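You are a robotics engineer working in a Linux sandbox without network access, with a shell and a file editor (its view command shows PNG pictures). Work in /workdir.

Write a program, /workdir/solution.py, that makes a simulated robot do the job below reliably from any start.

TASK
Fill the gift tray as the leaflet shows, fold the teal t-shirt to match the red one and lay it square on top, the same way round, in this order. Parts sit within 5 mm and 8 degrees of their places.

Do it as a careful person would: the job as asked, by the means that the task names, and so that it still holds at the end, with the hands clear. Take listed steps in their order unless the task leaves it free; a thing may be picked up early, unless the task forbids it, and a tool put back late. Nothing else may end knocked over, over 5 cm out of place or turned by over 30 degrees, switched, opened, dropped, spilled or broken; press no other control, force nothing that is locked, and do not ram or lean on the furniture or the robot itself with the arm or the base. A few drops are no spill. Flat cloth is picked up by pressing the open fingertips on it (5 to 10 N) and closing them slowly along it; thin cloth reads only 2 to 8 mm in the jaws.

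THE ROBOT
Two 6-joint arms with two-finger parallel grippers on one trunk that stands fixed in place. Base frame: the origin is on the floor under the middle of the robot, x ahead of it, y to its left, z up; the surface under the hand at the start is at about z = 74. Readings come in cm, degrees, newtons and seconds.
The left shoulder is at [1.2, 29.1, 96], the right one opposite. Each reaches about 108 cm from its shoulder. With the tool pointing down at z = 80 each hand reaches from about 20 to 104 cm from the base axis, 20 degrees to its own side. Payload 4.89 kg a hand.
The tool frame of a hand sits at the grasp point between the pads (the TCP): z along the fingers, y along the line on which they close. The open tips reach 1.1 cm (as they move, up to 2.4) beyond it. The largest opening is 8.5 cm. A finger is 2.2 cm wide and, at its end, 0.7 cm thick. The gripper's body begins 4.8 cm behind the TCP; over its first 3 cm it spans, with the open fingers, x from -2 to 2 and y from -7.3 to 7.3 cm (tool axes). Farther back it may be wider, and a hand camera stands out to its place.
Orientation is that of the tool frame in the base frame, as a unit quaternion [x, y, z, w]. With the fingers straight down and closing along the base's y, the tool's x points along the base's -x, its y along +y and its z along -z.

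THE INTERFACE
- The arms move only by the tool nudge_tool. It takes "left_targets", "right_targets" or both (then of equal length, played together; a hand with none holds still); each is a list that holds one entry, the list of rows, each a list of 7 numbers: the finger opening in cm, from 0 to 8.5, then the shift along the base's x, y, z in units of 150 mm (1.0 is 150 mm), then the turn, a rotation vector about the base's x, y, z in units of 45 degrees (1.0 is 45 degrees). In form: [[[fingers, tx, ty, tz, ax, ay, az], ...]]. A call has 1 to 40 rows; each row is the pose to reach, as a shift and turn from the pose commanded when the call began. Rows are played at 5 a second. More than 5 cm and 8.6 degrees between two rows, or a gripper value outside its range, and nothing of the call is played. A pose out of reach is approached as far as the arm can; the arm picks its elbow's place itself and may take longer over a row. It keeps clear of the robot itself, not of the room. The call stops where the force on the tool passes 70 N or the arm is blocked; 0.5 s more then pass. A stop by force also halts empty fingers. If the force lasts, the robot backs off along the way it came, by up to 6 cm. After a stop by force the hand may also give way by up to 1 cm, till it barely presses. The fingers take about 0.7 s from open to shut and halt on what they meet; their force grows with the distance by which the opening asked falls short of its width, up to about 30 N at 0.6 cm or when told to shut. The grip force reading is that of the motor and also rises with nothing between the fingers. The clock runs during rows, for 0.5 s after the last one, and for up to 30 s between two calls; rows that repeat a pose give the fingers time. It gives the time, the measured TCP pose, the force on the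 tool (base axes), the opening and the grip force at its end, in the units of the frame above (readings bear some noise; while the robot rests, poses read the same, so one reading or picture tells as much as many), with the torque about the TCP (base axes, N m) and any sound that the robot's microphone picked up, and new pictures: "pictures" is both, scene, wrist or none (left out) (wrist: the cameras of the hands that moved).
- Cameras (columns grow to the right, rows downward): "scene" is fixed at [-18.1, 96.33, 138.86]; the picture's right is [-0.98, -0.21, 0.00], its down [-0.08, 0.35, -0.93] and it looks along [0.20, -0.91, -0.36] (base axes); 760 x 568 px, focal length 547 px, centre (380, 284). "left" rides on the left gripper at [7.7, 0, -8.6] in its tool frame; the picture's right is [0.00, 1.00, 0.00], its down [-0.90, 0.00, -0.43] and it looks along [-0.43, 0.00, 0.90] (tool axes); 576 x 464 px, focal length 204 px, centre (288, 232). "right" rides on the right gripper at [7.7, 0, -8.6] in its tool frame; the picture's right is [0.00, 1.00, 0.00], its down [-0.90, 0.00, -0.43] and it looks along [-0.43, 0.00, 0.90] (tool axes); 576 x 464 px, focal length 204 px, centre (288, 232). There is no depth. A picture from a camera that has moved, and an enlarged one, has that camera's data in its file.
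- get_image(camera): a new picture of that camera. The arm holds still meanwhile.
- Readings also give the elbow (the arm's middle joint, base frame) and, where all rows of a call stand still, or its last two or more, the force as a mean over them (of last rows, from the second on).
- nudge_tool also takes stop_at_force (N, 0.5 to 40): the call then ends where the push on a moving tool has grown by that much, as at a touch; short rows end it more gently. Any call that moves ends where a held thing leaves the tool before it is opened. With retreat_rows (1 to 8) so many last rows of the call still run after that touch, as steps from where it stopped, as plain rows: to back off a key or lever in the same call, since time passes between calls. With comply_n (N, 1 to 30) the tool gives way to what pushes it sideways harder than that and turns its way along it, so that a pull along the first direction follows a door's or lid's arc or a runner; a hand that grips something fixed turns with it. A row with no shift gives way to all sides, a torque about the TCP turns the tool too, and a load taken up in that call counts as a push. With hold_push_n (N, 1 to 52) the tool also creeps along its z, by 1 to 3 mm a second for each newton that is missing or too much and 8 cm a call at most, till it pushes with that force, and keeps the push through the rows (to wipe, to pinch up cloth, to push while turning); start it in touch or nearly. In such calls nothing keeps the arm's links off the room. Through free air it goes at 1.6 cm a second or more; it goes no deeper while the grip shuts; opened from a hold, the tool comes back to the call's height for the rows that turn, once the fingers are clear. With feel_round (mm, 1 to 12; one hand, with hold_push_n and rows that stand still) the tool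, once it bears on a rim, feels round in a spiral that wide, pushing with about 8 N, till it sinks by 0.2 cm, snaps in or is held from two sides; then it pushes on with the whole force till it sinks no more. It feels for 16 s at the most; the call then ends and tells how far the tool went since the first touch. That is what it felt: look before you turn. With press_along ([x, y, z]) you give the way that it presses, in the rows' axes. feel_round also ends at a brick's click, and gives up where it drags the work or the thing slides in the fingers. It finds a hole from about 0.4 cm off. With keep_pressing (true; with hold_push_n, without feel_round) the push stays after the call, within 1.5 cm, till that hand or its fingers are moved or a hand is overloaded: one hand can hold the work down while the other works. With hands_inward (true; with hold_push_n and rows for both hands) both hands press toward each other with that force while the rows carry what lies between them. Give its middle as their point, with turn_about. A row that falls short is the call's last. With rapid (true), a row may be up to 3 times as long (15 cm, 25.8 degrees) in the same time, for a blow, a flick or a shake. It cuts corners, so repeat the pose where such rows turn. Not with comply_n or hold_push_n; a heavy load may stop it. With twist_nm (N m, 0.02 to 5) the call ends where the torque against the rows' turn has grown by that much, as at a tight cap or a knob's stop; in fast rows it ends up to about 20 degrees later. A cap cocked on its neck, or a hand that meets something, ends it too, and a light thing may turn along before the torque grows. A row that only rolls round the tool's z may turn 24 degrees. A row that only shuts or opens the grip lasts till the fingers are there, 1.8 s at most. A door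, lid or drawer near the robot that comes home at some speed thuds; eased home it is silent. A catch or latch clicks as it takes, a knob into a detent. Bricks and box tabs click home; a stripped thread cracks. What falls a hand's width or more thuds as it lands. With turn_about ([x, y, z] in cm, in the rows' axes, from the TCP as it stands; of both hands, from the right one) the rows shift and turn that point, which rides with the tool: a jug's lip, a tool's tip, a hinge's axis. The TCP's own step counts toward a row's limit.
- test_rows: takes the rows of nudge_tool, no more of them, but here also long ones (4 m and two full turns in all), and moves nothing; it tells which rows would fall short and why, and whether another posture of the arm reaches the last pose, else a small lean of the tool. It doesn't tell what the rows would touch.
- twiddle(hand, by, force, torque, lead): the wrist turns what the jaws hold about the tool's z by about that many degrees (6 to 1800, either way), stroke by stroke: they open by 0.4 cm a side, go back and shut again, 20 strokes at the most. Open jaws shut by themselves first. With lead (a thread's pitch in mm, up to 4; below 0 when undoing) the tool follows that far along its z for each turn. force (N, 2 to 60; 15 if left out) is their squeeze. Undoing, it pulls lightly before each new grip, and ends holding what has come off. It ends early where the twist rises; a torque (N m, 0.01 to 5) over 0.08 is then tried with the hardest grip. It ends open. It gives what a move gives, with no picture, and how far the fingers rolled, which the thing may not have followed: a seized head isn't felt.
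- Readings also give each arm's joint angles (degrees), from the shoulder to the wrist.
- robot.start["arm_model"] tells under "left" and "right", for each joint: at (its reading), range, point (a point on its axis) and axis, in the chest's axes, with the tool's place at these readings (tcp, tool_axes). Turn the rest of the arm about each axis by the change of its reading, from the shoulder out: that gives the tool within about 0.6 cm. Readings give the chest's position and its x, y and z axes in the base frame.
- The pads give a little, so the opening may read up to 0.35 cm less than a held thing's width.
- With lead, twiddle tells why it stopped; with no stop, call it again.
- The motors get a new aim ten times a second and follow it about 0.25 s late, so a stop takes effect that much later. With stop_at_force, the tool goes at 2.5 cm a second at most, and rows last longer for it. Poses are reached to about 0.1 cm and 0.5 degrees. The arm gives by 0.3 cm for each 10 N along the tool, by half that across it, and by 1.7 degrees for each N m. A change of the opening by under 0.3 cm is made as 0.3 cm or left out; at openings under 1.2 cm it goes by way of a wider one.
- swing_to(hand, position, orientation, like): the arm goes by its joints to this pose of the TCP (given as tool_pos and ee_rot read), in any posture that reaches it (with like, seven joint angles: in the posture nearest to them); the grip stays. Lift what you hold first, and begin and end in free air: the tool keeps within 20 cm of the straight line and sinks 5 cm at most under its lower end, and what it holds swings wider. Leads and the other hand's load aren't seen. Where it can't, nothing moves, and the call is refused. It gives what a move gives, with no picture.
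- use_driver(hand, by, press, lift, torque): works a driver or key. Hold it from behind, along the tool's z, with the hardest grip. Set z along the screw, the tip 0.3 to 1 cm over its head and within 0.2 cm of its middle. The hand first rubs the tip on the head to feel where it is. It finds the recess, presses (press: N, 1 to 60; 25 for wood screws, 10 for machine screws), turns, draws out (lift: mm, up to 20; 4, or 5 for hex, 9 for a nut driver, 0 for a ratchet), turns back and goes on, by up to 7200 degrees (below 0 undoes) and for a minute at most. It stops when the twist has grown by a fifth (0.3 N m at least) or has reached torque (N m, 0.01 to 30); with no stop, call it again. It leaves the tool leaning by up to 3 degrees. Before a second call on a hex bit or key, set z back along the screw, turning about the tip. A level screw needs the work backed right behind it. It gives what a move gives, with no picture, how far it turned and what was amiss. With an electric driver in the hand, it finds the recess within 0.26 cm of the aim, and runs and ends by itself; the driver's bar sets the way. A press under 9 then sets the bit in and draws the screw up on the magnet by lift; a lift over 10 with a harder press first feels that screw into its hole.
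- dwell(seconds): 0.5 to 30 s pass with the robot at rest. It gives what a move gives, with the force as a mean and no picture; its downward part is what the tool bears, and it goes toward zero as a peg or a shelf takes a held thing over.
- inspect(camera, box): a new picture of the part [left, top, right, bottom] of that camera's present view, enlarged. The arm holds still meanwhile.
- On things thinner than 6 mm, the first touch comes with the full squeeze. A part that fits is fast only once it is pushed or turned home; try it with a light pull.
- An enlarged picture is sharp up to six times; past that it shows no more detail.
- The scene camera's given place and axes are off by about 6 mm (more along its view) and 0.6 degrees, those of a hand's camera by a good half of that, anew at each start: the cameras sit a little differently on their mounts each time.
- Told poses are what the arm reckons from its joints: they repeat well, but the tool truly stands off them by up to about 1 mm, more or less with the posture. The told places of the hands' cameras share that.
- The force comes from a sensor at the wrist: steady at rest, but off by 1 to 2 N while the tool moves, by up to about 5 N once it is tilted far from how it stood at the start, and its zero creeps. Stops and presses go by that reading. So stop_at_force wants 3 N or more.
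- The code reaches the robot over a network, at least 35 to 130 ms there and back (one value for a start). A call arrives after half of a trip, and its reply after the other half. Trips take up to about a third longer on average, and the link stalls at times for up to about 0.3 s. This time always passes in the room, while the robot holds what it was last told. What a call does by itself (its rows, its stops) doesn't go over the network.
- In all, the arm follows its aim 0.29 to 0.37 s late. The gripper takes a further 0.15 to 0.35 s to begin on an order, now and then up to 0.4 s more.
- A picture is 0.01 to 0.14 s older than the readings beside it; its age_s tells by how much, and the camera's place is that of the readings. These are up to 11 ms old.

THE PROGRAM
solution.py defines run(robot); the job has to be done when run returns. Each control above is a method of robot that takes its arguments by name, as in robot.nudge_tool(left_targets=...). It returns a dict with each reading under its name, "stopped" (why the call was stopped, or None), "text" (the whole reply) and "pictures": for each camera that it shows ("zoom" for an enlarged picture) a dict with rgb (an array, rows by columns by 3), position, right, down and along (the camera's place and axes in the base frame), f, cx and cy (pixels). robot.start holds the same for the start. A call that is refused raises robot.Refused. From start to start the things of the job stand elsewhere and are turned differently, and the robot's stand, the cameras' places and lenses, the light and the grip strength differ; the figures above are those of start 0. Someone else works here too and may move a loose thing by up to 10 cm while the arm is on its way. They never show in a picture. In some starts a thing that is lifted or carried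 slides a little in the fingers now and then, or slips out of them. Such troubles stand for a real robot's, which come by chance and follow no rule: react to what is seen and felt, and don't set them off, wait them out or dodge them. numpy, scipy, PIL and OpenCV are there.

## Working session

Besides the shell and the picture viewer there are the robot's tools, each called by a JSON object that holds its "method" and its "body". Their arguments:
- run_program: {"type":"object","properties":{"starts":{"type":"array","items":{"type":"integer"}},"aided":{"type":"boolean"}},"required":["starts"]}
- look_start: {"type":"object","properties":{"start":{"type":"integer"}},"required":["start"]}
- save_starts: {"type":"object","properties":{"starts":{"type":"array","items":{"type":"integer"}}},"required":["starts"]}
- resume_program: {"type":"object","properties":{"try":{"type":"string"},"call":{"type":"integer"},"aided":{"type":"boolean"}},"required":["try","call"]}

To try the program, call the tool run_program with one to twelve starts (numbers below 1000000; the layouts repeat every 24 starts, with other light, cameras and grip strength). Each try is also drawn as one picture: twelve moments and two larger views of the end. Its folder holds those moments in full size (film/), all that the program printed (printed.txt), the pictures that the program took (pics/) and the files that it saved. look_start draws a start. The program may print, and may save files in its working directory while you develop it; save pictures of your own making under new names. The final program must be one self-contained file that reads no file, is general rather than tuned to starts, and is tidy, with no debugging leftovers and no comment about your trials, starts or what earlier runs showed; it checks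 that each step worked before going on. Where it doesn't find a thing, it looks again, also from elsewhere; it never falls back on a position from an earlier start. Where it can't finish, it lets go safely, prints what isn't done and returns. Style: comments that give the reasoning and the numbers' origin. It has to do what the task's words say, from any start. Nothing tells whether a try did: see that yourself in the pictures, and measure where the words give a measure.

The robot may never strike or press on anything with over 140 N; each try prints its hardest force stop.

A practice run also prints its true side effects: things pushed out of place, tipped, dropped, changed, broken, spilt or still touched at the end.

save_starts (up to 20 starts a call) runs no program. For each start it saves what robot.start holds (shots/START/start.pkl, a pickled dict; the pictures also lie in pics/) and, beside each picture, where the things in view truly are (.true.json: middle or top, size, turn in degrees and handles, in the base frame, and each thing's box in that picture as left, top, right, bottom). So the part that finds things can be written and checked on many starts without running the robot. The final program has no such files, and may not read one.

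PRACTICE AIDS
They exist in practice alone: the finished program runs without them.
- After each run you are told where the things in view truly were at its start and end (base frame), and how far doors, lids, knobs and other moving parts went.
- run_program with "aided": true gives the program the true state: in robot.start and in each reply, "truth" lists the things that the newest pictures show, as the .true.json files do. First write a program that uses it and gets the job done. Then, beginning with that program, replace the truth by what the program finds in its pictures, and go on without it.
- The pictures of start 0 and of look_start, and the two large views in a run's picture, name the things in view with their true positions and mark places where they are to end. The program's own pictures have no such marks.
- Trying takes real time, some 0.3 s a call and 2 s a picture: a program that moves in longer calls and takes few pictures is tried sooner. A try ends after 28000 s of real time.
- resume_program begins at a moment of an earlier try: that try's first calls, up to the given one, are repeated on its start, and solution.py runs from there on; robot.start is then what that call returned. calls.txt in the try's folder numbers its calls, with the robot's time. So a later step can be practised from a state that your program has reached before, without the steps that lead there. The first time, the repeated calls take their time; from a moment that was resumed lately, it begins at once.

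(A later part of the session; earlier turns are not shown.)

```bash
cd /workdir && cat src/d_shirt.py
```

```text
# ------------------------------------------------------------------ seeing the teal shirt

# The shirt's frame has its origin between the collar's two points, y across the shirt and
# x down to the hem.  The pattern is measured in top views of the shirt lying flat.
COLLAR, SHOULDER, SLEEVE, CUFF, ARMPIT, HEM = (np.array(p) for p in (
    (0, 5.1), (4.6, 14.0), (11.7, 25.4), (20.0, 20.1), (18.6, 16.2), (43.3, 15.5)))
HALF_PATTERN = np.array([(1.7, 0), (1.25, 2.8), COLLAR, SHOULDER, SLEEVE, CUFF, ARMPIT, HEM])
CELL = 0.25
CLOTH_GRID = grid((85, -15), (42, 65), CELL)
FINGER_ROWS = 0.12                             # fingers hide the picture from here down (in focal lengths)


def resampled(polygon, step):
    """Evenly spaced points round a polygon, and the outward normals there."""
    if cv2.contourArea(polygon.astype(np.float32), oriented=True) < 0:
        polygon = polygon[::-1]
    closed = np.vstack([polygon, polygon[:1]])
    run = np.r_[0, np.cumsum(norm(np.diff(closed, axis=0)))]
    at = np.linspace(0, run[-1], max(int(run[-1] / step), 8), endpoint=False)
    points = np.column_stack([np.interp(at, run, column) for column in closed.T])
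    along = np.roll(points, -1, 0) - np.roll(points, 1, 0)
    return points, along[:, ::-1] * (1, -1) / np.maximum(norm(along), 1e-6)[:, None]


PATTERN, PATTERN_NORMALS = resampled(np.vstack([HALF_PATTERN, HALF_PATTERN[:0:-1] * (1, -1)]), 1.0)


def open_side(frame):
    """The sign, in the shirt's frame, of the side that is farther from the robot."""
    return 1 if unit(frame[2] + 90)[0] > 0 else -1


def print_mask(view):
    """The print, which is on the front only: white and yellow with teal all round.  Sheen on a
    wrinkle is pale too, but stays bluish."""
    hue, strength, brightness = view.colours()
    teal = cv2.morphologyEx(view.mask('teal'), cv2.MORPH_OPEN, np.ones((2, 2), np.uint8))
    inside = ndimage.binary_fill_holes(cv2.morphologyEx(teal, cv2.MORPH_CLOSE, np.ones((11, 11), np.uint8)))
    inside = ndimage.binary_erosion(inside, iterations=3)
    return (inside & (strength * np.cos(np.radians(hue)) > -0.2) & (brightness > -0.8)).astype(np.uint8)


class Cloth:
    """The teal shirt from above.  Later views only add what the fingers or the frame hide in the first."""

    def __init__(self, views, z=TABLE + 0.4):
        points = at_height(CLOTH_GRID, z)
        teal, self.print, known = np.zeros((3, *points.shape[:2]), bool)
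        for view in views:
            teal |= ~known & (view.sample(view.mask('teal') * 255, points) > 127)
            self.print |= ~known & (view.sample(print_mask(view) * 255, points) > 127)
            clear = np.zeros(view.rgb.shape[:2], np.uint8)
            clear[2:int(view.centre[1] + FINGER_ROWS * view.focal), 2:-2] = 1
            known |= view.sample(clear, points) > 0
        patches = blobs(cv2.morphologyEx((teal | self.print).astype(np.uint8), cv2.MORPH_CLOSE, np.ones((3, 3), np.uint8)))
        if not patches or patches[0].sum() * CELL ** 2 < 60:
            raise GiveUp('the teal shirt was not found')
        self.mask = ndimage.binary_fill_holes(patches[0])
        self.print &= self.mask
        self.points, self.area = CLOTH_GRID[self.mask], self.mask.sum() * CELL ** 2
        border = max(cv2.findContours(self.mask.astype(np.uint8), cv2.RETR_EXTERNAL, cv2.CHAIN_APPROX_NONE)[0], key=len)
        border = CLOTH_GRID[border[:, 0, 1], border[:, 0, 0]]
        self.rim, self.normals = resampled(ndimage.gaussian_filter1d(border, 1.2, axis=0, mode='wrap'), 0.5)
        self.tree = cKDTree(self.rim)
        self.nearest = self.tree.query(CLOTH_GRID[::2, ::2])[1]

    def cells(self, points, every=1):
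        index = np.rint((points - CLOTH_GRID[0, 0]) / (CELL * every)).astype(int)
        index = np.clip(index, 0, (np.array(self.mask.shape) - 1) // every)
        return index[..., 0], index[..., 1]

    def covers(self, points):
        return self.mask[self.cells(points)]

    def agreement(self, points, normals, slack):
        """For pattern points laid on the table: 1 on an edge that faces the same way, down to 0."""
        index = self.nearest[self.cells(points, 2)]
        gap = points - self.rim[index]
        across = abs((gap * self.normals[index]).sum(-1))
        facing = (normals * self.normals[index]).sum(-1)
        return np.clip(1.5 - across / slack, 0, 1) * np.clip((facing - 0.8) / 0.1, 0, 1) * (norm(gap) < slack + 0.6)

    def settle(self, frame, use):
        """Refine a frame of the pattern on the edges that agree with it."""
        for slack in (1.2, 0.9, 0.7, 0.6):
            points = placed(PATTERN[use], frame)
            weight = self.agreement(points, turned(PATTERN_NORMALS[use], frame[2]), slack)
            index, middle = self.tree.query(points)[1], points.mean(0)
            normals, arms = self.normals[index], points - middle
            rows = np.c_[normals, (arms[:, 0] * normals[:, 1] - arms[:, 1] * normals[:, 0]) / 20] * weight[:, None]
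            gaps = ((self.rim[index] - points) * normals).sum(1) * weight
            step = np.linalg.solve(rows.T @ rows + 0.3 * np.eye(3), rows.T @ gaps)
            turn = np.degrees(step[2] / 20)
            frame = np.array([*(middle + turned(frame[:2] - middle, turn) + step[:2]), frame[2] + turn])
        return frame

    def match(self, use=slice(None), near=None):
        """Lay the pattern on the outline, if wished near a given frame.  Returns its frame and
        how well each pattern point agrees."""
        mine, span = self.rim[::3], 6          # chords of 9 cm along both outlines are laid on each other
        chords = np.roll(mine, -span, 0) - mine
        theirs = np.roll(PATTERN, -9, 0) - PATTERN
        i, j = np.nonzero(abs(norm(chords)[:, None] - norm(theirs)) < 0.6)
        spin = (chords[i] @ (1, 1j)) / (theirs[j] @ (1, 1j))
        spin /= abs(spin)
        shift = (mine + chords / 2)[i] @ (1, 1j) - spin * ((PATTERN + theirs / 2)[j] @ (1, 1j))
        points = spin[:, None] * (PATTERN[use][::2] @ (1, 1j)) + shift[:, None]
        normals = spin[:, None] * (PATTERN_NORMALS[use][::2] @ (1, 1j))
        rough = self.agreement(np.stack([points.real, points.imag], -1), np.stack([normals.real, normals.imag], -1), 1.2)
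        frames = np.c_[shift.real, shift.imag, np.angle(spin, deg=True)][np.argsort(-rough.sum(1))]
        if near is not None:
            frames = np.vstack([near, frames[(norm(frames[:, :2] - near[:2]) < 9) & (abs(wrap(frames[:, 2] - near[2])) < 20)]])
        frames = [self.settle(frame, use) for frame in frames[:40]]
        fits = [self.agreement(placed(PATTERN, f), turned(PATTERN_NORMALS, f[2]), 0.7) for f in frames]
        best = int(np.argmax([fit[use].sum() for fit in fits]))
        return frames[best], fits[best]

    def corners(self):
        """Tips of the outline: place, direction into the cloth, and likeness to a flat corner of the pattern."""
        def legs(count):
            return np.roll(self.rim, count, 0) - self.rim, np.roll(self.rim, -count, 0) - self.rim

        def angle(count):
            back, ahead = legs(count)
            return np.angle((back @ (1, 1j)) / (ahead @ (1, 1j)), deg=True) % 360

        near, far = angle(3), angle(8)
        blunt = near + far
        tips = np.nonzero((blunt == ndimage.minimum_filter1d(blunt, 11, mode='wrap')) & (far < max(140, far.min() + 20)))[0]
        back, ahead = legs(8)
        inward = back / norm(back)[:, None] + ahead / norm(ahead)[:, None]
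        # A corner of the cloth is a sharp right angle between straight edges; a fold's end is round.
        likeness = np.clip(1.3 - abs(near - 100) / 35 - abs(far - 93) / 35 - (8 - norm(back) - norm(ahead)), 0, 1)
        return [(self.rim[k], bearing(inward[k]), likeness[k]) for k in tips]

    def side_corners(self, frame, fit, side):
        """One side's sleeve tip and hem corner as (place, direction into the cloth, quality),
        or None.  Where a corner is not flat, the outline's nearest tip stands in for it."""
        found, tips = [], self.corners()
        for corner, inward in ((SLEEVE, -77), (HEM, -135)):
            point, inward = placed(corner * (1, side), frame), frame[2] + side * inward
            tip = min(tips, key=lambda c: norm(c[0] - point) + abs(wrap(c[1] - inward)) / 15)
            if fit[norm(PATTERN - corner * (1, side)) < 4].mean() > 0.75:
                found.append((point, inward, 1.0))
            elif norm(tip[0] - point) < 9 and abs(wrap(tip[1] - inward)) < 70:
                found.append((*tip[:2], 0.7 - norm(tip[0] - point) / 12))
        return found if len(found) == 2 else None

    def box(self, near):
        """The frame and size of the rectangle round the cloth, with its x axis near this direction."""
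        turn = near + wrap(cv2.minAreaRect(self.rim.astype(np.float32))[2] - near, 90)
        # The least rectangle leans on single bumps, so its turn is refined on the straight sides.
        slants = wrap(np.degrees(np.arctan2(self.normals[:, 1], self.normals[:, 0])) - turn, 90)
        turn += np.mean(slants[abs(slants) < 12])
        points = turned(self.rim, -turn)
        return np.array([*turned((points.min(0) + points.max(0)) / 2, turn), turn]), np.ptp(points, axis=0)

    def edge(self, frame, axis, sign, lanes):
        """How far the cloth reaches along an axis of a frame, in 2 cm wide lanes across that axis."""
        points = local(self.points, frame)
        return np.array([sign * np.max(sign * points[abs(points[:, 1 - axis] - lane) < 1, axis], initial=-99)
                         for lane in lanes])
```

```bash
cd /workdir && cat src/e_fold.py
```

```text
# ------------------------------------------------------------------ handling the shirt

class Setback(Exception):
    """A move with the cloth went wrong; the work goes on from whatever lies there."""


BITE, OUTSIDE = 4.5, 1.1       # the jaws' opening for a pinch, and how much of it lies beyond the edge
WIDTH = 18.6                   # aimed at; a little under the red shirt's, since folds are round
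FREE_Y = -3.5                  # the folded shirt lies to the left of this
SHIRT_Y = 3.0                  # the shirt is folded here, where both arms reach all of it
OPT = dict(tilt=6, extra=0, near_lean=30, flat=0.55, skew=3.2, wipe=1, land=2.0, slack=2.6, short=1.9, end=-1, bite=6.0, ptilt=5, drag=1.0)


def peek(folder, name):
    pass


class Grip:
    """A pinch at a corner or on an edge.  The hand leans only across its jaws, so that both
    fingertips touch; the inner finger stays put while the outer one pushes the edge up to it."""

    def __init__(self, hand, point, inward, yaw, lean, floor=TABLE, bite=BITE, tilt=0):
        self.hand, self.yaw, self.bite, self.tilt = hand, yaw, bite, tilt
        self.closing = unit(yaw + 90) * (unit(yaw + 90) @ unit(inward))
        self.point = point + 2.0 * unit(inward) + (bite - OUTSIDE - 2.0) * self.closing
        # On several layers a tilt brings the outer finger down to the table, so that it takes them all.
        self.lean = lean * unit(yaw) + tilt * self.closing
        # 0.2 cm under the floor makes the arm press with 7 N; a leaning finger is 1.1 cm lower at its edge.
        self.z = floor - 0.2 + 1.1 * np.sin(np.radians(abs(lean)))

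    def at(self, opening, up=0.0):
        z = self.z + up + opening / 2 * np.sin(np.radians(self.tilt))
        return tip_pose((*(self.point - self.closing * opening / 2), z), self.yaw, opening, self.lean)

    def in_reach(self):
        return min(spare_reach(self.hand, self.at(*state)) for state in ((self.bite, 0), (self.bite, 7), (0, 0))) > 0.6

    def nearest_finger(self):
        return tip_of(self.at(self.bite))[0] - self.bite / 2 * abs(unit(self.yaw + 90)[0])


class Folder:
    """Spreads the teal shirt, folds it and lays it on the red one."""

    def __init__(self, rig, filler):
        self.rig, self.filler, self.edge = rig, filler, filler.table_edge
        self.random = np.random.default_rng(0)

    # ---- single moves

    def withdraw(self, hands=tuple(SIDE)):
        """Take empty hands back to their own sides.  Drawing in an arm is always in reach, and
        where the hands stand in each other's way the upper one has to go first."""
        rig = self.rig
        for _ in range(3):
            arrived = []
            for hand in sorted(hands, key=lambda h: -rig.aim[h][2]):
                p = rig.aim[hand]
                back = reaching(hand, tip_of(p) + at_height(-5 * unit(outward(hand, p)), 6), p[3], p[6], lean=p[4:6])
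                arrived.append(rig.move({hand: [back, PARK[hand]]}))
            if all(arrived):
                return
        raise GiveUp("the arms are in each other's way")

    def scan(self, z=TABLE + 0.4):
        rig, views = self.rig, []
        if norm(rig.aim['left'][:3] - rig.aim['right'][:3]) < 25:
            rig.move({hand: self.aside(hand, rig.aim[hand]) for hand in SIDE})
        for ahead, y, height, lean in ((17, -3, 33, 0), (21, -10, 36, 15)):
            goals = {'left': PARK['left'], 'right': reaching('right', (self.edge + ahead, y, TABLE + height), 0, OPEN, lean)}
            if not rig.move(goals):
                self.withdraw()
                rig.move(goals)
            views.append(rig.look('right'))
        return Cloth(views, z)

    def carry(self, goals, holding=None, **options):
        """Move with cloth in the fingers, and see that it is still there."""
        arrived = self.rig.move(goals, **options)
        if any(self.rig.opening(hand) < 0.06 for hand in holding or goals):
            raise Setback('the cloth slipped out')
        if not arrived and 'stop_at_force' not in options:
            raise Setback('a move was cut short')
        return arrived

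    def choices(self, hand, point, inward, closing, turn=0, least_lean=0, **kind):
        """The pinches that are in reach and on the table, best first: closing as wanted, leaning
        little, and leaving the wrist room for a later turn."""
        point = np.array([max(point[0], self.edge + 0.3), point[1]])
        found, out = [], outward(hand, point)
        for yaw in wrap(closing + 90 + np.arange(0, 360, 15) - out) + out:
            sign = 1 if abs(yaw - out) < 90 else -1
            # Beyond 40 degrees the camera would touch the table.
            grips = (Grip(hand, point, inward, yaw, sign * lean, **kind) for lean in range(least_lean, 41, 5))
            grip = next(filter(Grip.in_reach, grips), None)
            if grip and abs(yaw - out) < 150 and abs(yaw + turn) < 175 and grip.nearest_finger() > self.edge:
                found.append((abs(wrap(yaw + 90 - closing, 180)) / 45 + norm(grip.lean) / 35 + abs(yaw - out) / 400, grip))
        return [grip for _, grip in sorted(found, key=lambda item: item[0])]

    @staticmethod
    def aside(hand, p):
        return drawn_in(hand, p + (0, 9 * SIDE[hand], 3, 0, 0, 0, 0))

    def approach(self, grips):
        """The way down to the cloth; hands that work close together come in from their own sides."""
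        close = int(len(grips) == 2 and norm(grips[0].point - grips[1].point) < 25)
        return {g.hand: [self.aside(g.hand, g.at(g.bite, 7))] * close + [g.at(g.bite, up) for up in (7, 1, 0)]
                for g in grips}

    def feasible(self, *options):
        """Of lists of pinches, one list a hand, the first pinches that go together; else None."""
        return next((grips for grips in list(zip(*options))[:5] if self.rig.can(self.approach(grips))), None)

    def pinch(self, *grips):
        if not self.rig.move(self.approach(grips)):
            raise Setback('the way to the cloth was blocked')
        self.carry({g.hand: [g.at(opening, 0.02 * k) for k, opening in enumerate([*np.arange(g.bite - 1.5, 0, -1.5), 0, 0, 0])]
                    for g in grips})

    def release(self, ways):
        """Let go and wipe off: the piece that stood in the jaws is pushed over the way it should lie."""
        def path(hand):
            p, way = self.rig.aim[hand], unit(ways[hand]) * OPT['wipe']
            return [reaching(hand, tip_of(p) + (*(way * ahead), up), p[3], 3.0, lean=p[4:6])
                    for ahead, up in ((0, 0.1), (0.1, 0.2), (0.2, 0.3), (2.5, 0.3), (4.5, 1), (4.5, 8))]

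        self.rig.move({hand: path(hand) for hand in ways})

    def let_go(self):
        """After a setback: one hand puts down whatever is still held, well inside the table."""
        rig = self.rig
        for hand in SIDE:
            rig.sync(hand)
        holding = [h for h in SIDE if rig.aim[h][6] == 0 and rig.opening(h) > 0.06]
        last = max(holding, key=lambda h: rig.aim[h][2], default=None)
        empty = [h for h in SIDE if h != last]
        rig.move({h: changed(rig.aim[h], 0.5, BITE) for h in empty}, hold=2)
        self.withdraw(empty)
        if last:
            self.put_down(last)
            self.withdraw([last])

    def put_down(self, hand):
        """Lift the cloth clear of everything and trail it onto the middle of the table."""
        p, side = self.rig.aim[hand], SIDE[hand]
        up = reaching(hand, tip_of(p) * (1, 1, 0) + (-3, 0, TABLE + 56), p[3], lean=p[4:6])
        trail = [reaching(hand, (self.edge + 18, y * side, TABLE + z), 0) for y, z in ((-8, 56), (-8, 44), (16, 3))]
        self.rig.move({hand: [up] + trail})
        self.release({hand: 90 * side})

    def tips(self):
        return {hand: tip_of(self.rig.aim[hand]) for hand in SIDE}

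    def stretch(self, places, yaws):
        """Lift the cloth between both hands and draw them apart till it is taut; returns their distance."""
        rig, tips = self.rig, self.tips()
        middle, line = (places['left'] + places['right']) / 2, places['left'] - places['right']
        line, gap = line / norm(line), norm(tips['left'] - tips['right'])

        def apart(distance):
            return {h: reaching(h, middle + SIDE[h] * line * distance / 2, yaws[h], least=45) for h in SIDE}

        gap = max(gap - 0.5, 20)
        self.carry({h: [reaching(h, tips[h] + (-2, 0, 6), rig.aim[h][3], lean=rig.aim[h][4:6]), goal]
                    for h, goal in apart(gap).items()})
        if self.carry(apart(62), step=1, stop_at_force=3.5):     # no two points of the shirt are 57 cm apart
            raise Setback('the cloth never came taut')
        tips = self.tips()
        return norm(tips['left'] - tips['right']) - 1.0          # the stop comes about 1 cm late

    def fling(self, ends, heights, yaws):
        """Swing the hanging cloth out and draw it back onto the table, so that it trails flat."""
        def at(hand, ahead, up):
            return reaching(hand, (self.edge + ahead, ends[hand][1], heights[hand] + up), yaws[hand], least=45)

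        self.carry({h: at(h, 11, 2) for h in SIDE})
        self.carry({h: [at(h, *row) for row in ((24, 2), (37, 1), (40, -3), (38, -12), (32, -20))] for h in SIDE},
                   step=14.9, rapid=True)
        self.carry({h: reaching(h, ends[h], yaws[h], least=27) for h in SIDE})

    def fold_over(self, goals, across, arch=0.7):
        """Swing the held flap over in an arc, to {hand: (tip, yaw, lean)}, and let go of it there."""
        tips, paths = self.tips(), {}
        for hand, (end, yaw, lean) in goals.items():
            start, span = self.rig.aim[hand], end - tips[hand]
            paths[hand] = []
            for share in (0.2, 0.4, 0.6, 0.8, 1):
                ahead, up = unit(180 - 180 * share)
                tip = tips[hand] + span * (1 + ahead) / 2 + (0, 0, arch * up * max(norm(span[:2]) / 2, 4))
                paths[hand].append(reaching(hand, tip, start[3] + share * (yaw - start[3]),
                                            lean=start[4:6] + share * (lean - start[4:6])))
        self.carry(paths, step=4)
        self.release({hand: across for hand in goals})

    # ---- from the heap to a flat shirt

    def lowest_corner(self, hand):
        """Let the cloth hang from one hand and trail it onto the table, so that its lowest point,
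        a corner, lies free for the other hand."""
        rig, other, side = self.rig, OTHER[hand], SIDE[hand]
        x = self.edge + 17
        top = reaching(hand, (x, -8 * side, TABLE + 62), outward(hand, (x, -8 * side)), least=60)
        lift = reaching(hand, tip_of(rig.aim[hand]) + (-3, 0, 12), rig.aim[hand][3], lean=rig.aim[hand][4:6])
        away = drawn_in(other, changed(rig.aim[other], 3, OPEN))
        self.carry({hand: [lift, top], other: [away, PARK[other]]}, [hand])
        self.carry({hand: [changed(top, up) for up in (-12, -12, 0, 0, -12, -12, 0, 0)]}, step=13, rapid=True)
        trail = [reaching(hand, (x, y * side, TABLE + z), 0, least=30) for y, z in ((-8, 54), (30, 20))]
        self.carry({hand: trail, other: [PARK[other], pose((x + 5, -14 * side, 104), 0, OPEN)]}, [hand])
        cloth = Cloth([rig.look(other)])
        ends = sorted((c for c in cloth.corners() if side * c[0][1] < 24), key=lambda c: side * c[0][1] - 3 * c[2])
        for point, inward, _ in ends[:2]:
            grips = self.feasible(self.choices(other, point, inward, inward))
            if grips:
                return self.pinch(*grips)
        raise Setback('the trailing corner is out of reach')

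    def first_grip(self, cloth):
        def merit(corner):
            point, _, likeness = corner
            far = max(min(radius(hand, point) for hand in SIDE) - 85, 0) / (8 if cloth.area < 450 else 30)
            return likeness + norm(point - cloth.points.mean(0)) / 40 - far + 0.4 * self.random.random()

        for point, inward, _ in sorted(cloth.corners(), key=merit, reverse=True):
            for grip in self.choices(min(SIDE, key=lambda h: radius(h, point)), point, inward, inward):
                return grip
        raise GiveUp('the teal shirt is out of reach')

    def shake_out(self, cloth):
        """Hold the shirt by two opposite corners and lay it down; then its outline can be told."""
        grip = self.first_grip(cloth)
        self.pinch(grip)
        self.lowest_corner(grip.hand)
        if cloth.area < 450:                   # in a heap the first hold is no corner
            self.lowest_corner(OTHER[grip.hand])
        yaws = {h: 0 for h in SIDE}
        gap = self.stretch({h: np.array([self.edge + 25, 26 * side, TABLE + 40]) for h, side in SIDE.items()}, yaws)
        print('plain gap', gap)
        self.lay_plainly(gap, yaws)

    def lay_plainly(self, gap, yaws):
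        """Lay the cloth down from two holds, with its farthest tip where both arms reach it."""
        ends = {h: np.array([self.edge + 9, side * gap / 2, TABLE + 4]) for h, side in SIDE.items()}
        self.fling(ends, {h: TABLE + 36 for h in SIDE}, yaws)
        views = [self.rig.look(hand) for hand in SIDE]
        seen = np.vstack([view.ground(np.argwhere(view.mask('teal'))[:, ::-1], TABLE + 0.4) for view in views])
        seen = seen[(abs(seen - (self.edge + 25, 0)) < 30).all(1)]
        far = seen[np.argsort(seen[:, 0])[-40:]].mean(0) if len(seen) else np.zeros(2)
        print('far tip', far)
        shift = (np.clip(95 - far[0], -4.5, -1.5),
                 np.clip(-far[1], max(self.filler.tray[1] + TRAY_HALF[1] + 11 + gap / 2, -8), 8), -2.5)
        self.carry({h: reaching(h, ends[h] + shift, yaws[h]) for h in SIDE}, step=3)
        self.release({h: 90 * side for h, side in SIDE.items()})

    def side_grips(self, cloth, frame, fit):
        """Pinches at one side's sleeve tip and hem corner, if the outline shows both: (sleeve, hem)."""
        pairs = filter(None, (cloth.side_corners(frame, fit, side) for side in (1, -1)))
        for sleeve, hem in sorted(pairs, key=lambda pair: -pair[0][2] - pair[1][2]):
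            for hand in sorted(SIDE, key=lambda h: SIDE[h] * (hem[0][1] - sleeve[0][1])):
                turn = wrap(90 - bearing((sleeve[0] - hem[0]) * SIDE[hand]))
                grips = abs(turn) < 110 and self.feasible(*(self.choices(h, *corner[:2], frame[2] + 90, turn)
                                                            for h, corner in ((hand, sleeve), (OTHER[hand], hem))))
                if grips:
                    return grips
        return None

    def lay_by_side(self, sleeve, hem):
        """Lay the shirt flat, lengthwise in front of the robot, and fold the held side in without
        letting go.  Returns its frame, if the holds were right, and whether it lies face down."""
        rig, neck = self.rig, SIDE[sleeve.hand]
        self.pinch(sleeve, hem)
        turn = wrap(90 - bearing((sleeve.point - hem.point) * neck)) + 17 * neck
        yaws = {g.hand: 90 * np.sign(g.yaw + turn or 1) for g in (sleeve, hem)}
        # In the shirt's frame the holds are HOLD inside the tip, and diagonally inside the hem's corner.
        holds = {sleeve.hand: SLEEVE + (0.5, -3.3), hem.hand: HEM + (-1.4, -2.4)}
        frame = np.array([self.edge + 0.5 + WIDTH / 2, SHIRT_Y + neck * HEM[0] / 2, -90 * neck])
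        ends = {h: np.array([*placed(p * (1, -neck), frame), TABLE + 3]) for h, p in holds.items()}
        span = norm(holds[sleeve.hand] - holds[hem.hand])
        heights = {sleeve.hand: TABLE + 48, hem.hand: TABLE + 48 - span * np.sin(np.radians(OPT['tilt']))}
        gap = self.stretch({h: np.array([self.edge + 20, ends[h][1], heights[h] + 2]) for h in SIDE}, yaws)
        print('gap', round(gap, 1), OPT)
        # Taut, the side runs straight through the armpit, which makes it 5 cm longer.
        if abs(gap - span - 4) > 6:            # these were not the corners they seemed to be
            self.lay_plainly(gap, yaws)
            return None, False
        ends[hem.hand][1] -= neck * (min(span, gap - 3) + OPT['extra'] - span)
        goals = {h: (np.array([2 * frame[0] - WIDTH - ends[h][0], ends[h][1], TABLE + 1.3]), yaws[h], 0) for h in SIDE}
        # The sag between the hands and the table's edge takes up some cloth.
        ends[sleeve.hand][0] += 1.2
        ends[hem.hand][0] += 2.2
        self.fling(ends, heights, yaws)
        pale = print_mask(rig.look(sleeve.hand)).sum()
        print('print', pale)
        self.fold_over(goals, 0)
        return frame, pale < 100               # the print covers 250 pixels and more from here

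    def near_fold(self, cloth, frame, fit):
        """For a flat shirt with its near side folded in, the fold's distance from the middle
        line, as a straight line's two coefficients.  Else None."""
        side, lanes = open_side(frame), np.arange(6, 42, 2.5)
        reach = -side * cloth.edge(frame, 1, -side, lanes)
        line = np.polyfit(lanes, reach, 1)
        flat = fit[side * PATTERN[:, 1] > -5].mean()
        print('near_fold', frame, 'flat', round(flat, 2), np.polyval(line, (3, 43)), abs(np.polyval(line, lanes) - reach).max(), cloth.print.sum() * CELL ** 2)
        if (flat > OPT['flat'] and abs(np.polyval(line, (3, 43)) - WIDTH / 2).max() < OPT['skew']
                and abs(np.polyval(line, lanes) - reach).max() < 1.2 and cloth.print.sum() * CELL ** 2 < 1.5):
            return line
        return None

    def lay_out(self):
        """Work until the shirt lies flat and face down with the near side folded in."""
        laid, face_down, lays = None, False, 0
        for _ in range(OPT.get('rounds', 16)):
            cloth = self.scan()
            frame, fit = cloth.match() if laid is None else cloth.match(open_side(laid) * PATTERN[:, 1] > -5, laid)
            line = self.near_fold(cloth, frame, fit) if laid is not None else None
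            if face_down and line is not None:
                return cloth, frame, fit, line
            # Crumpled shapes agree with the pattern at under 42 points.  When laying by the side
            # gets nowhere, a shake starts it afresh.
            known = (laid is not None or fit.sum() > 42) and lays < 6
            grips = known and self.side_grips(cloth, frame, fit)
            print('SIDE', round(fit.sum()), grips and [(g.hand, g.point, round(g.yaw), g.lean) for g in grips])
            laid, face_down, lays = None, False, lays + 1 if grips else 0
            try:
                if grips:
                    laid, face_down = self.lay_by_side(*grips)
                else:
                    self.shake_out(cloth)
            except Setback as setback:
                print(setback)
                self.let_go()
        raise GiveUp('the teal shirt could not be spread out')

    # ---- folding

    def fold_far_side(self, cloth, frame, fit, line):
        """Fold the open side in, parallel to the first fold."""
        side = open_side(frame)
        width = np.clip(2 * np.polyval(line, 5), WIDTH - 1, WIDTH + 1.2)     # the collar is to be in the middle
        ends = placed([(x, side * (width - np.polyval(line, x))) for x in (0, 43)], frame)
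        across = bearing(ends[1] - ends[0]) - 90 * side
        corners = sorted(cloth.side_corners(frame, fit, side) or (), key=lambda c: -c[0][1])
        grips = self.feasible(*(self.choices(hand, *corner[:2], across) for hand, corner in zip(SIDE, corners)))
        if not grips:
            raise Setback('the far side is out of reach')
        print('far', width, [(g.hand, g.point, round(g.yaw), g.lean) for g in grips])
        self.pinch(*grips)
        goals = {}
        for grip in grips:
            mirrored = grip.point + 2 * unit(across) * ((ends[0] - grip.point) @ unit(across))
            slant = wrap(across + 90 - grip.yaw, 180)          # jaws that close across the fold work as a hinge
            goals[grip.hand] = at_height(mirrored, TABLE + 1.5), grip.yaw + slant * (abs(slant) < 50), 0
        self.fold_over(goals, across)

    def end_grips(self, cloth, frame, size, end, near, **kind):
        """Two pinches on one end of a folded shirt that lies across the robot's front: (near, far).
        The hands stand one behind the other, so the nearer one leans out of the way."""
        lanes = sorted(np.array([-1, 1]) * max(size[1] / 2 - 2.6, 6), key=lambda y: placed((0, y), frame)[0])
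        points = [placed(p, frame) for p in zip(cloth.edge(frame, 0, end, lanes), lanes)]
        for lean in (30, 40):
            grips = self.feasible(*(self.choices(hand, point, frame[2] + 90 + 90 * end, frame[2], least_lean=least, **kind)[:2]
                                    for hand, point, least in zip((near, OTHER[near]), points, (lean, 0))))
            if grips:
                return grips
        raise Setback('the end of the shirt is out of reach')

    def fold_in_half(self, down):
        """Bring the hem up to the collar; down is the direction from the collar to the hem."""
        cloth = self.scan(TABLE + 0.6)
        frame, size = cloth.box(down)
        print('strip', frame, size, cloth.area / size.prod())
        if abs(size[0] - HEM[0]) > 4 or abs(size[1] - PILE_SIZE[1]) > 4 or cloth.area < 0.8 * size.prod():
            raise Setback('the side folds are not neat')
        grips = self.end_grips(cloth, frame, size, 1, 'right' if frame[1] > -5 else 'left')
        self.pinch(*grips)
        holds = {g: local(g.point, frame) for g in grips}
        if unit(down)[1] > 0:                  # the parcel is to leave room for the tray
            frame[:2] += unit(frame[2]) * max(FREE_Y + size[0] / 2 - frame[1], 0)
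            self.carry({g.hand: [changed(g.at(0), 1), reaching(g.hand, at_height(placed(hold, frame), TABLE + 1.5), g.yaw, lean=g.lean)]
                        for g, hold in holds.items()}, step=3)
        # The hem is to end just short of the shoulders, so that one pinch there takes both.
        self.fold_over({g.hand: (at_height(placed((OPT['short'] - x, y), frame), TABLE + 1.8), g.yaw, g.lean * (g is grips[0]))
                        for g, (x, y) in holds.items()}, frame[2] + 180, 0.8)
        return frame[2]

    def put_in_tray(self, down):
        """Lift the face-down parcel by its open end and turn it over onto the red shirt."""
        cloth = self.scan(TABLE + 0.9)
        frame, size = cloth.box(down)
        print('parcel', frame, size, cloth.area / size.prod())
        if abs(size - PILE_SIZE).max() > 4.5 or cloth.area < 0.75 * size.prod():
            raise Setback('the last fold is not neat')
        self.filler.slide_tray(np.array([self.edge + TRAY_HALF[0] - 4, cloth.points[:, 1].min() - TRAY_HALF[1] - 5, 0]))
        tray, end = self.filler.tray, OPT['end']
        turn = wrap(tray[2] - frame[2])
        grips = self.end_grips(cloth, frame, size, end, 'right' if turn > 0 else 'left', bite=OPT['bite'], tilt=OPT['ptilt'])
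        holds = {g: local(g.point, frame) for g in grips}
        length = size[0] / 2 + np.mean([end * x for x, _ in holds.values()])
        self.pinch(*grips)

        def pair(base, x, z, share):
            """Both hands at x of a frame, having made this share of their turn."""
            return [reaching(g.hand, (*placed((x, y), base), z), g.yaw + share * turn, lean=turned(g.lean, share * turn))
                    for g, (_, y) in holds.items()]

        def go(pairs, **options):
            self.carry({g.hand: path for g, path in zip(grips, zip(*pairs))}, step=3.5, **options)

        heel, high = -end * (size[0] / 2 - 1.5), RIM_TOP + 3.5 + length
        go([pair(frame, heel + end * length * unit(a)[0], TABLE + 1 + length * unit(a)[1], 0) for a in (10, 25)])
        peek(self, 'lifted')
        go([pair(frame, heel + end * length * unit(a)[0], TABLE + 1 + length * unit(a)[1], 0) for a in (45, 70)] + [pair(frame, heel, high, 0)])
        peek(self, 'hanging')
        # Turned over, the end that was held comes to lie on the other side of the one that hangs.
        last = PILE_MIDDLE[0] - end * (length - size[0] / 2)
        foot = last + end * (length + OPT['drag'])
        start, stop = np.array([*placed((heel, 0), frame), frame[2]]), np.array([*placed((foot, 0), tray), frame[2] + turn])
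        go([pair(start + share * (stop - start), 0, high, share) for share in (0.25, 0.5, 0.75, 1)], hold=2)
        peek(self, 'above')
        go([pair(tray, foot + (last - foot) * unit(a)[0], PILE_TOP + OPT['land'] + (length - OPT['slack']) * unit(a)[1], 1)
            for a in (90, 75, 55, 35, 15, 0)])
        peek(self, 'placed')
        self.release({g.hand: tray[2] + 90 + 90 * end for g in grips})
        self.withdraw()

    def look_in_tray(self):
        tray = self.filler.tray
        self.rig.move({'right': over('right', placed(PILE_MIDDLE, tray) - (2, 0), 103)})
        view = self.rig.look('right')
        self.rig.zoom('right', view, ring(placed(PILE_MIDDLE, tray), 16, PILE_TOP))
        cloth = Cloth([view], PILE_TOP + 0.9)
        frame, size = cloth.box(tray[2])
        print('in tray', local(frame[:2], tray) - PILE_MIDDLE, frame[2] - tray[2], size, cloth.area / size.prod(), cloth.print.sum() * CELL ** 2)

    def fold(self):
        for _ in range(6):
            cloth, frame, fit, line = self.lay_out()
            try:
                self.fold_far_side(cloth, frame, fit, line)
                self.put_in_tray(self.fold_in_half(frame[2]))
                return self.look_in_tray()
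            except Setback as setback:
                print(setback)
                self.let_go()
        raise GiveUp('the teal shirt is not folded neatly')
```

```bash
cd /workdir && cat src/c_fill.py && cat dev/tools.py dev/p4.py dev/harness.py
```

```text
PARK = {hand: pose((66, 36 * side, 106), 0, OPEN) for hand, side in SIDE.items()}
GRIP_HEIGHT = 1.1      # fingertips above a part's foot: in a pocket they then clear the tray's rim
CARRY_FOOT = RIM_TOP + 2.3                     # clears the tallest part in its pocket by 1 cm


def over(hand, xy, z, yaw=0, opening=OPEN):
    """The upright pose that puts the camera above xy, or as near to it as the arm reaches."""
    tcp = xy[:2] + CAMERA_ARM * unit(yaw)
    tcp -= max(radius(hand, tcp) - (UPRIGHT_REACH - 2), 0) * unit(outward(hand, tcp))
    return drawn_in(hand, pose((*tcp, z), yaw, opening))


class Filler:
    """Finds the tray and puts the parts into it."""

    def __init__(self, rig):
        self.rig, self.tray, self.table_edge = rig, None, None
        self.spots, self.cloth = {}, np.zeros((0, 2))

    def travel(self, hand, goal):
        """Go to a pose by way of a height that is above the tray and the heap of cloth."""
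        start = self.rig.aim[hand]
        level = max(min(start[2], goal[2]), TABLE + 12)
        self.rig.move({hand: [changed(start, max(level - start[2], 0)), changed(goal, max(level - goal[2], 0)), goal]},
                      hold=1)

    def insert_view(self, z, yaw=0):
        middle = placed(INSERT_MIDDLE, self.tray)
        self.travel('right', over('right', middle, z, yaw, self.rig.aim['right'][6]))
        return self.rig.zoom('right', self.rig.look('right'), ring(middle, 15, INSERT_TOP))

    def find_tray(self):
        """Find the tray by the red shirt in it, then exactly by its insert."""
        for place in ((80, -48, 108), (82, -62, 112), (80, -28, 116)):
            self.travel('right', pose(place, 0, self.rig.aim['right'][6]))
            rough = find_pile(self.rig.look('right'))
            if rough is not None:
                self.tray = rough
                if self.refit_tray():
                    return
        raise GiveUp('the tray was not found')

    def refit_tray(self):
        view = self.insert_view(98)
        tray, _, share = fit_insert([view], seek_insert(view, self.tray), self.rig.mount['right'])
        if share > 0.35:
            self.tray = tray
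        return share > 0.35

    def calibrate(self):
        """Views from three sides tell the camera's mounting error, which is more than a pocket's play."""
        for _ in range(3):
            self.find_tray()
            views = [self.insert_view(z, yaw) for z, yaw in ((100, 0), (92, 90), (88, 0), (92, -90))]
            tray, mount, share = fit_insert(views, self.tray, np.zeros(6), calibrate=True)
            if share > 0.55:
                self.tray, self.rig.mount['right'] = tray, mount
                return
        raise GiveUp('the views of the tray do not agree')

    def tray_stayed(self, view):
        """Whether a view at hand still shows the tray where it was; if not, find it anew."""
        tray, _, share = fit_insert([view], self.tray, self.rig.mount['right'])
        if share > 0.22 and norm(placed(INSERT_MIDDLE, tray) - placed(INSERT_MIDDLE, self.tray)) < 0.35:
            return True
        self.follow_tray()
        return False

    def follow_tray(self):
        if not self.refit_tray():
            self.find_tray()

    def slide_tray(self, goal):
        """Draw the tray over the table by its left wall, until it stands at the frame goal."""
        def at(frame, z, opening):
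            return tip_pose((*placed((0, TRAY_HALF[1]), frame), z), frame[2], opening)

        rig, low = self.rig, RIM_TOP - 1.8
        for _ in range(5):
            self.follow_tray()
            if norm(self.tray[:2] - goal[:2]) < 1 and abs(self.tray[2] - goal[2]) < 3:
                return
            self.travel('right', at(self.tray, RIM_TOP + 1.5, 1.8))
            if rig.move({'right': at(self.tray, low, 1.8)}, step=0.5, stop_at_force=5):
                rig.move({'right': at(self.tray, low, 0)}, hold=1)
                # The leaflet stands close behind the tray's place, so the way bows towards the robot.
                bend = (3 * max(self.tray, goal, key=lambda f: f[0]) + min(self.tray, goal, key=lambda f: f[0])) / 4
                bend[0] = (self.tray[0] + goal[0]) / 2
                rig.move({'right': [at(frame, low, 0) for frame in (bend, goal)]}, step=2.5, hold=1)
                self.tray = np.array([*placed((0, -TRAY_HALF[1]), rig.aim['right'][[0, 1, 3]]), rig.aim['right'][3]])
                rig.move({'right': changed(rig.aim['right'], opening=1.8)}, hold=1)
            rig.move({'right': changed(rig.aim['right'], 6)})
        raise GiveUp('the tray could not be moved')

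    def survey(self, wanted):
        """Look over the table, from one place after another, until the wanted part shows."""
        for place in ((82, -22, 108), (80, -50, 104), (78, 2, 112), (88, -32, 100), (70, -30, 96)):
            self.travel('right', pose(place, 0, OPEN))
            view = self.rig.look('right')
            if self.table_edge is None:
                self.table_edge = find_table_edge(view)
            close = self.rig.zoom('right', view, ring(place - np.array([3, 0, 0]), 26, TABLE))
            for seen in (close, view):
                self.spots.update(spot_parts(seen, self.tray, self.table_edge))
            self.cloth = view.ground(np.argwhere(view.mask('teal'))[::9, ::-1], TABLE + 2)
            if wanted in self.spots:
                return self.spots[wanted]
        raise GiveUp(f'the {wanted.name} was not found')

    def measure(self, hand, part, xy):
        """A part's frame, seen from straight above it, or None if it is not there."""
        floor = floor_under(xy, self.tray)
        self.travel(hand, over(hand, xy, floor + 13))
        view = self.rig.zoom(hand, self.rig.look(hand), ring(xy, 4.5, floor + part.height))
        frame = fit_part(view, part, xy[:2], floor)
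        if frame is not None and floor_under(frame, self.tray) != floor:
            frame = fit_part(view, part, frame[:2], floor_under(frame, self.tray))
        return frame

    def room(self, part, frame, yaw):
        """The gap between the open fingers round a part and whatever else stands near, up to 2 cm."""
        things = [ring(xy, 3, 0)[:, :2] for other, xy in self.spots.items() if other is not part] + [self.cloth]
        if floor_under(frame, self.tray) == TABLE:
            # The tray's wall is higher than a part, where the fingers' linkage is 1 cm wider.
            things.append(placed([(x, TRAY_HALF[1] + 1) for x in np.arange(-20, 20.0)], self.tray))
        closing = unit(yaw + 90)
        half = np.ptp(turned(part.outline, frame[2]) @ closing) / 2
        fingers = [frame[:2] + s * (half + 1.2) * closing + t * unit(yaw) for s in (1, -1) for t in (0.8, -0.8)]
        return min(2.0, *(norm(np.vstack(things) - finger).min(initial=9) for finger in fingers))

    def choose_grip(self, hand, part, frame, goal):
        """The hand's yaw for picking and the turn it then makes: most room first, least twist second."""
        if part.outline is PURSE:              # flat sides only
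            yaws = wrap(frame[2] + np.arange(0, 360, 90))
        elif part.outline is COIL:             # no pad on the strap's end
            yaws = wrap(frame[2] + np.r_[-50:51:10, 130:231:10])
        else:
            yaws = np.arange(-90, 91, 10)

        def merit(yaw, turn):
            there = np.array([*goal[:2], frame[2] + turn])
            twist = max(abs(yaw - outward(hand, frame)), abs(yaw + turn - outward(hand, goal)))
            # The wrist turns by 175 degrees either way from about 12 degrees off the outward direction.
            return min(self.room(part, frame, yaw), self.room(part, there, yaw + turn)) - twist / 300 - 9 * (twist > 158)

        turn = wrap(goal[2] - frame[2])
        options = [(yaw, -yaw if part.turn is None else t) for yaw in yaws for t in (turn, turn - 360 * np.sign(turn))]
        return max(options, key=lambda option: merit(*option))

    def carry(self, hand, part, frame, goal_of, floor_there):
        """Pick a part up and set it down at goal_of(); returns None if it was not brought there,
        else whether it went all the way down."""
        rig, floor = self.rig, floor_under(frame, self.tray)
        yaw, turn = self.choose_grip(hand, part, frame, goal_of())
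        closing = unit(yaw + 90)
        across = turned(part.outline, frame[2]) @ closing
        width, offset = np.ptp(across), closing * (across.max() + across.min()) / 2
        rise = GRIP_HEIGHT + tip_length(width)
        grip = pose((*(frame[:2] + offset), floor + rise), yaw, width + 1.6)

        # Someone may have moved the part while the arm came, so look once more from just above.
        self.travel(hand, changed(grip, 3.0))
        if not still_there(rig.look(hand), part, frame, floor):
            return None
        if not rig.move({hand: grip}, step=0.5, hold=1, stop_at_force=6):
            return None
        squeeze = width - 0.8                  # 0.6 cm short of the width gives the full grip
        rig.move({hand: changed(grip, opening=squeeze)}, hold=1)

        def held():
            return abs(rig.opening(hand) - width) < 0.6

        def at_goal(foot):
            return pose((*(goal_of()[:2] + turned(offset, turn)), foot + rise), yaw + turn, squeeze)

        foot = max(CARRY_FOOT, floor + 3)
        if held():
            rig.move({hand: [changed(grip, foot - floor, squeeze), at_goal(foot)]}, step=3.5, hold=1)
        if held() and floor_there != TABLE and not self.tray_stayed(rig.look(hand)) and held():
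            self.travel(hand, at_goal(foot))
        if not held():
            return None
        rig.move({hand: at_goal(floor_there + 1.6)}, step=1.5, hold=1)
        down = rig.move({hand: at_goal(floor_there + 0.05)}, step=0.25, hold=1, stop_at_force=4)
        rig.move({hand: changed(rig.aim[hand], opening=width + 1.0)}, hold=2)
        return down

    def hand_over(self, part, xy):
        """Have the left hand bring a part that lies beyond the right hand's reach."""
        taken = np.vstack([self.cloth] + [spot for other, spot in self.spots.items() if other is not part])
        free = max(grid((self.table_edge + 11, 0), (4, 10), 2).reshape(-1, 2), key=lambda p: norm(taken - p).min())
        self.travel('right', PARK['right'])
        frame = self.measure('left', part, xy)
        if frame is not None:
            self.carry('left', part, frame, lambda: np.array([*free, frame[2]]), TABLE)
        self.travel('left', PARK['left'])

    def seated(self, part, frame, down=True):
        """The task allows 5 mm and 8 degrees.  A part that was not felt to go down may ride on the
        pocket's rim, so it passes only well within the pocket's play."""
        if frame is None:
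            return False
        play = 0.38 if down else (part.pocket_size - np.ptp(turned(part.outline, part.turn or 0), axis=0)) / 2 - 0.04
        return ((abs(local(frame[:2], self.tray) - part.pocket) < play).all()
                and (part.turn is None or abs(wrap(frame[2] - part.home(self.tray)[2])) < 5))

    def fit(self, part):
        """Bring one part into its pocket, and look that it sits there."""
        frame = None
        for _ in range(8):
            if frame is None:
                xy = self.spots[part] if part in self.spots else self.survey(part)
                del self.spots[part]
                if radius('right', xy) > UPRIGHT_REACH + 1:
                    self.hand_over(part, xy)
                    continue
                frame = self.measure('right', part, xy)
            if frame is None:
                continue
            down = self.carry('right', part, frame, lambda: part.home(self.tray), POCKET_FLOOR)
            self.follow_tray()
            frame = None if down is None else self.measure('right', part, part.home(self.tray))
            if self.seated(part, frame, down):
                self.spots[part] = frame[:2]
                return
        raise GiveUp(f'the {part.name} is not in its pocket')

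    def fill(self):
        self.rig.move({'left': PARK['left']})
        self.calibrate()
        self.survey(PARTS[0])
        for part in PARTS:
            self.fit(part)
        # A later part may have pushed an earlier one.
        for part in PARTS[:-1]:
            if not self.seated(part, self.measure('right', part, part.home(self.tray))):
                del self.spots[part]
                self.fit(part)


STARTS = {0: [58.89, -42.44, 106.61], 1: [47.15, -37.26, 105.83], 2: [59.66, -52.15, 100.47], 3: [57.5, -47.24, 109.82], 4: [56.22, -50.03, 107.75], 5: [54.47, -46.23, 104.55], 6: [49.38, -43.93, 103.04], 7: [59.26, -45.65, 103.06], 8: [58.7, -42.62, 108.52], 9: [53.63, -57.1, 100.76], 10: [58.68, -48.72, 100.66], 11: [45.23, -46.13, 109.24], 12: [50.08, -44.01, 109.22], 13: [59.8, -54.22, 103.63], 14: [47.73, -42.14, 101.52], 15: [58.96, -51.78, 104.72], 16: [61.4, -50.77, 110.5], 17: [48.32, -49.14, 109.32], 18: [62.56, -41.0, 103.08], 19: [50.07, -36.24, 105.38], 20: [50.21, -49.66, 111.02], 21: [54.02, -42.47, 109.17], 22: [46.79, -41.72, 107.64], 23: [46.95, -50.3, 101.76]}

def which(robot):
    return next((s for s, p in STARTS.items() if np.allclose(robot.start['right_tool_pos'], p, atol=.1)), None)
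def peek(folder, name):
    rig = folder.rig
    if name == 'above' and OPT.get('watch', 1):
        rig.move({'left': pose((82, -12, 92), -90, OPEN, (5, -45))})
    cams = dict(taut=['scene'], draped=['scene'], folded=[], hanging=['left', 'scene'], above=['left'], placed=['left']).get(name, [])
    DEV['tag'] = name
    for cam in cams: rig.robot.get_image(camera=cam)
    DEV['tag'] = None
_scan = Folder.scan
def scan(self, *a):
    c = _scan(self, *a); print('SCAN area', c.area, [(t['own_corners'], t['neck'], t['lies_open'], t['top_z']) for t in DEV['truth'] or [] if t['name'] == 'teal t-shirt'])
    return c
Folder.scan = scan
def _limited(name):
    f = getattr(Folder, name)
    def g(self, *a):
        if time.time() - T0 > OPT.get('limit', 3500): raise GiveUp('dev time limit')
        if name in VARY: VARY[name](self)
        return f(self, *a)
    setattr(Folder, name, g)
VARY = {}
for _n in ('lay_by_side', 'shake_out'): _limited(_n)
def run(robot):
    s = which(robot); rng = np.random.default_rng(s); print('START', s)
    VARY['lay_by_side'] = lambda f: OPT.update(tilt=int(rng.choice([2, 9])), extra=float(rng.choice([-0.5, 1.5])))
    OPT.update(land=(1.6, 2.6)[s % 2], slack=(2.2, 3.2)[s % 2])
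    first = Folder.first_grip; used = []
    def first_grip(self, cloth):
        if used: return first(self, cloth)
        used.append(1); v = s % 6; mid = cloth.points.mean(0)
        tip = cloth.rim[np.argmin(cloth.rim[:, 0])]
        ext = lambda a: cloth.rim[np.argmax(cloth.rim @ unit(a))]
        point, inward, closing, floor = [(tip + (4, 1), 0, 90, TABLE + 1.6), (ext(135), -45, -45, TABLE), (ext(90), -90, 90, TABLE),
                                         (ext(-120), 70, 90, TABLE), (tip + (8, 0), 0, 90, TABLE + 4.0), (tip + (4, 2), 0, 90, TABLE + .2)][v]
        print('HEAP', v, point)
        for hand in sorted(SIDE, key=lambda h: radius(h, point)):
            g = self.choices(hand, point, inward, closing, floor=floor)
            if g: return g[0]
        print('HEAP default'); return first(self, cloth)
    Folder.first_grip = first_grip
    rig = Rig(robot); f = Filler(rig); f.fill(); print('FILLED', f.tray.tolist(), f.table_edge, rig.mount['right'].tolist())
    Folder(rig, f).fold()


# ---------------- development harness (not part of the final program)
import builtins, pickle, time, traceback, sys
np.set_printoptions(precision=2, suppress=True, linewidth=200)
T0 = time.time(); DEV = dict(n=0, truth=None, rig=None, keep=True)
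def print(*a):
    with open('log.txt', 'a') as f: builtins.print(*a, file=f)
class Spy:
    def __init__(s, r): s.r = r; s.start = r.start; s.Refused = r.Refused; s.k = 0
    def __getattr__(s, name):
        def call(**kw):
            o = getattr(s.r, name)(**kw); s.k += 1
            who = '<'.join(f.name for f in traceback.extract_stack()[::-1][1:7] if f.name not in ('play', 'move', 'look', 'zoom', 'travel', '<lambda>', '<listcomp>', 'carry', '<genexpr>'))[:40]
            if o.get('truth'): DEV['truth'] = o['truth']
            if name == 'test_rows': print(f'#{s.k} test', o['text'][:110])
            elif o.get('pictures') and name != 'nudge_tool':
                cam = kw['camera']; p = o['pictures'][cam if name == 'get_image' else 'zoom']; DEV['n'] += 1
                fn = f"{DEV['n']:03d}_{DEV.get('tag') or who.split('<')[0]}_{cam[0]}{'z' if name == 'inspect' else ''}"
                pickle.dump(dict(p, truth=o.get('truth'), mount=DEV['rig'].mount.get(cam), reading={k: v for k, v in DEV['rig'].now.items() if k not in ('pictures', 'text', 'truth')}), open(fn + '.pkl', 'wb'))
                print(f'#{s.k} pic', fn)
            else:
                hs = [h for h in SIDE if h + '_targets' in kw] or SIDE
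                print(f"#{s.k} t{o['t']:.1f} r{time.time() - T0:.0f} {who}", *[f"| {h[0]} {np.round(o[h + '_tool_pos'], 1).tolist()} F{o[h + '_ft_force']} o{o[h + '_opening']} g{o[h + '_grip_force']}" for h in hs], (o['stopped'] or '')[:90], *[f'{k}: {str(v)[:100]}' for k, v in o.items() if 'reach' in k or 'sound' in k or 'short' in k])
            return o
        return call
_init = Rig.__init__
def _keep(self, robot): DEV['rig'] = self; _init(self, robot)
Rig.__init__ = _keep
def _traced(name):
    f = globals()[name]
    def g(*a, **k):
        r = f(*a, **k); print('    ', name, *[x.name for x in a if hasattr(x, 'name')], '->', {q.name: v for q, v in r.items()} if name == 'spot_parts' else r); return r
    globals()[name] = g
for _n in ('fit_part', 'fit_insert', 'find_pile', 'spot_parts', 'find_table_edge'): _traced(_n)
_run = run
def run(robot):
    try: _run(Spy(robot))
    except Exception: print(traceback.format_exc()); builtins.print('EXC', traceback.format_exc()[-200:])
    print('real', time.time() - T0)
```

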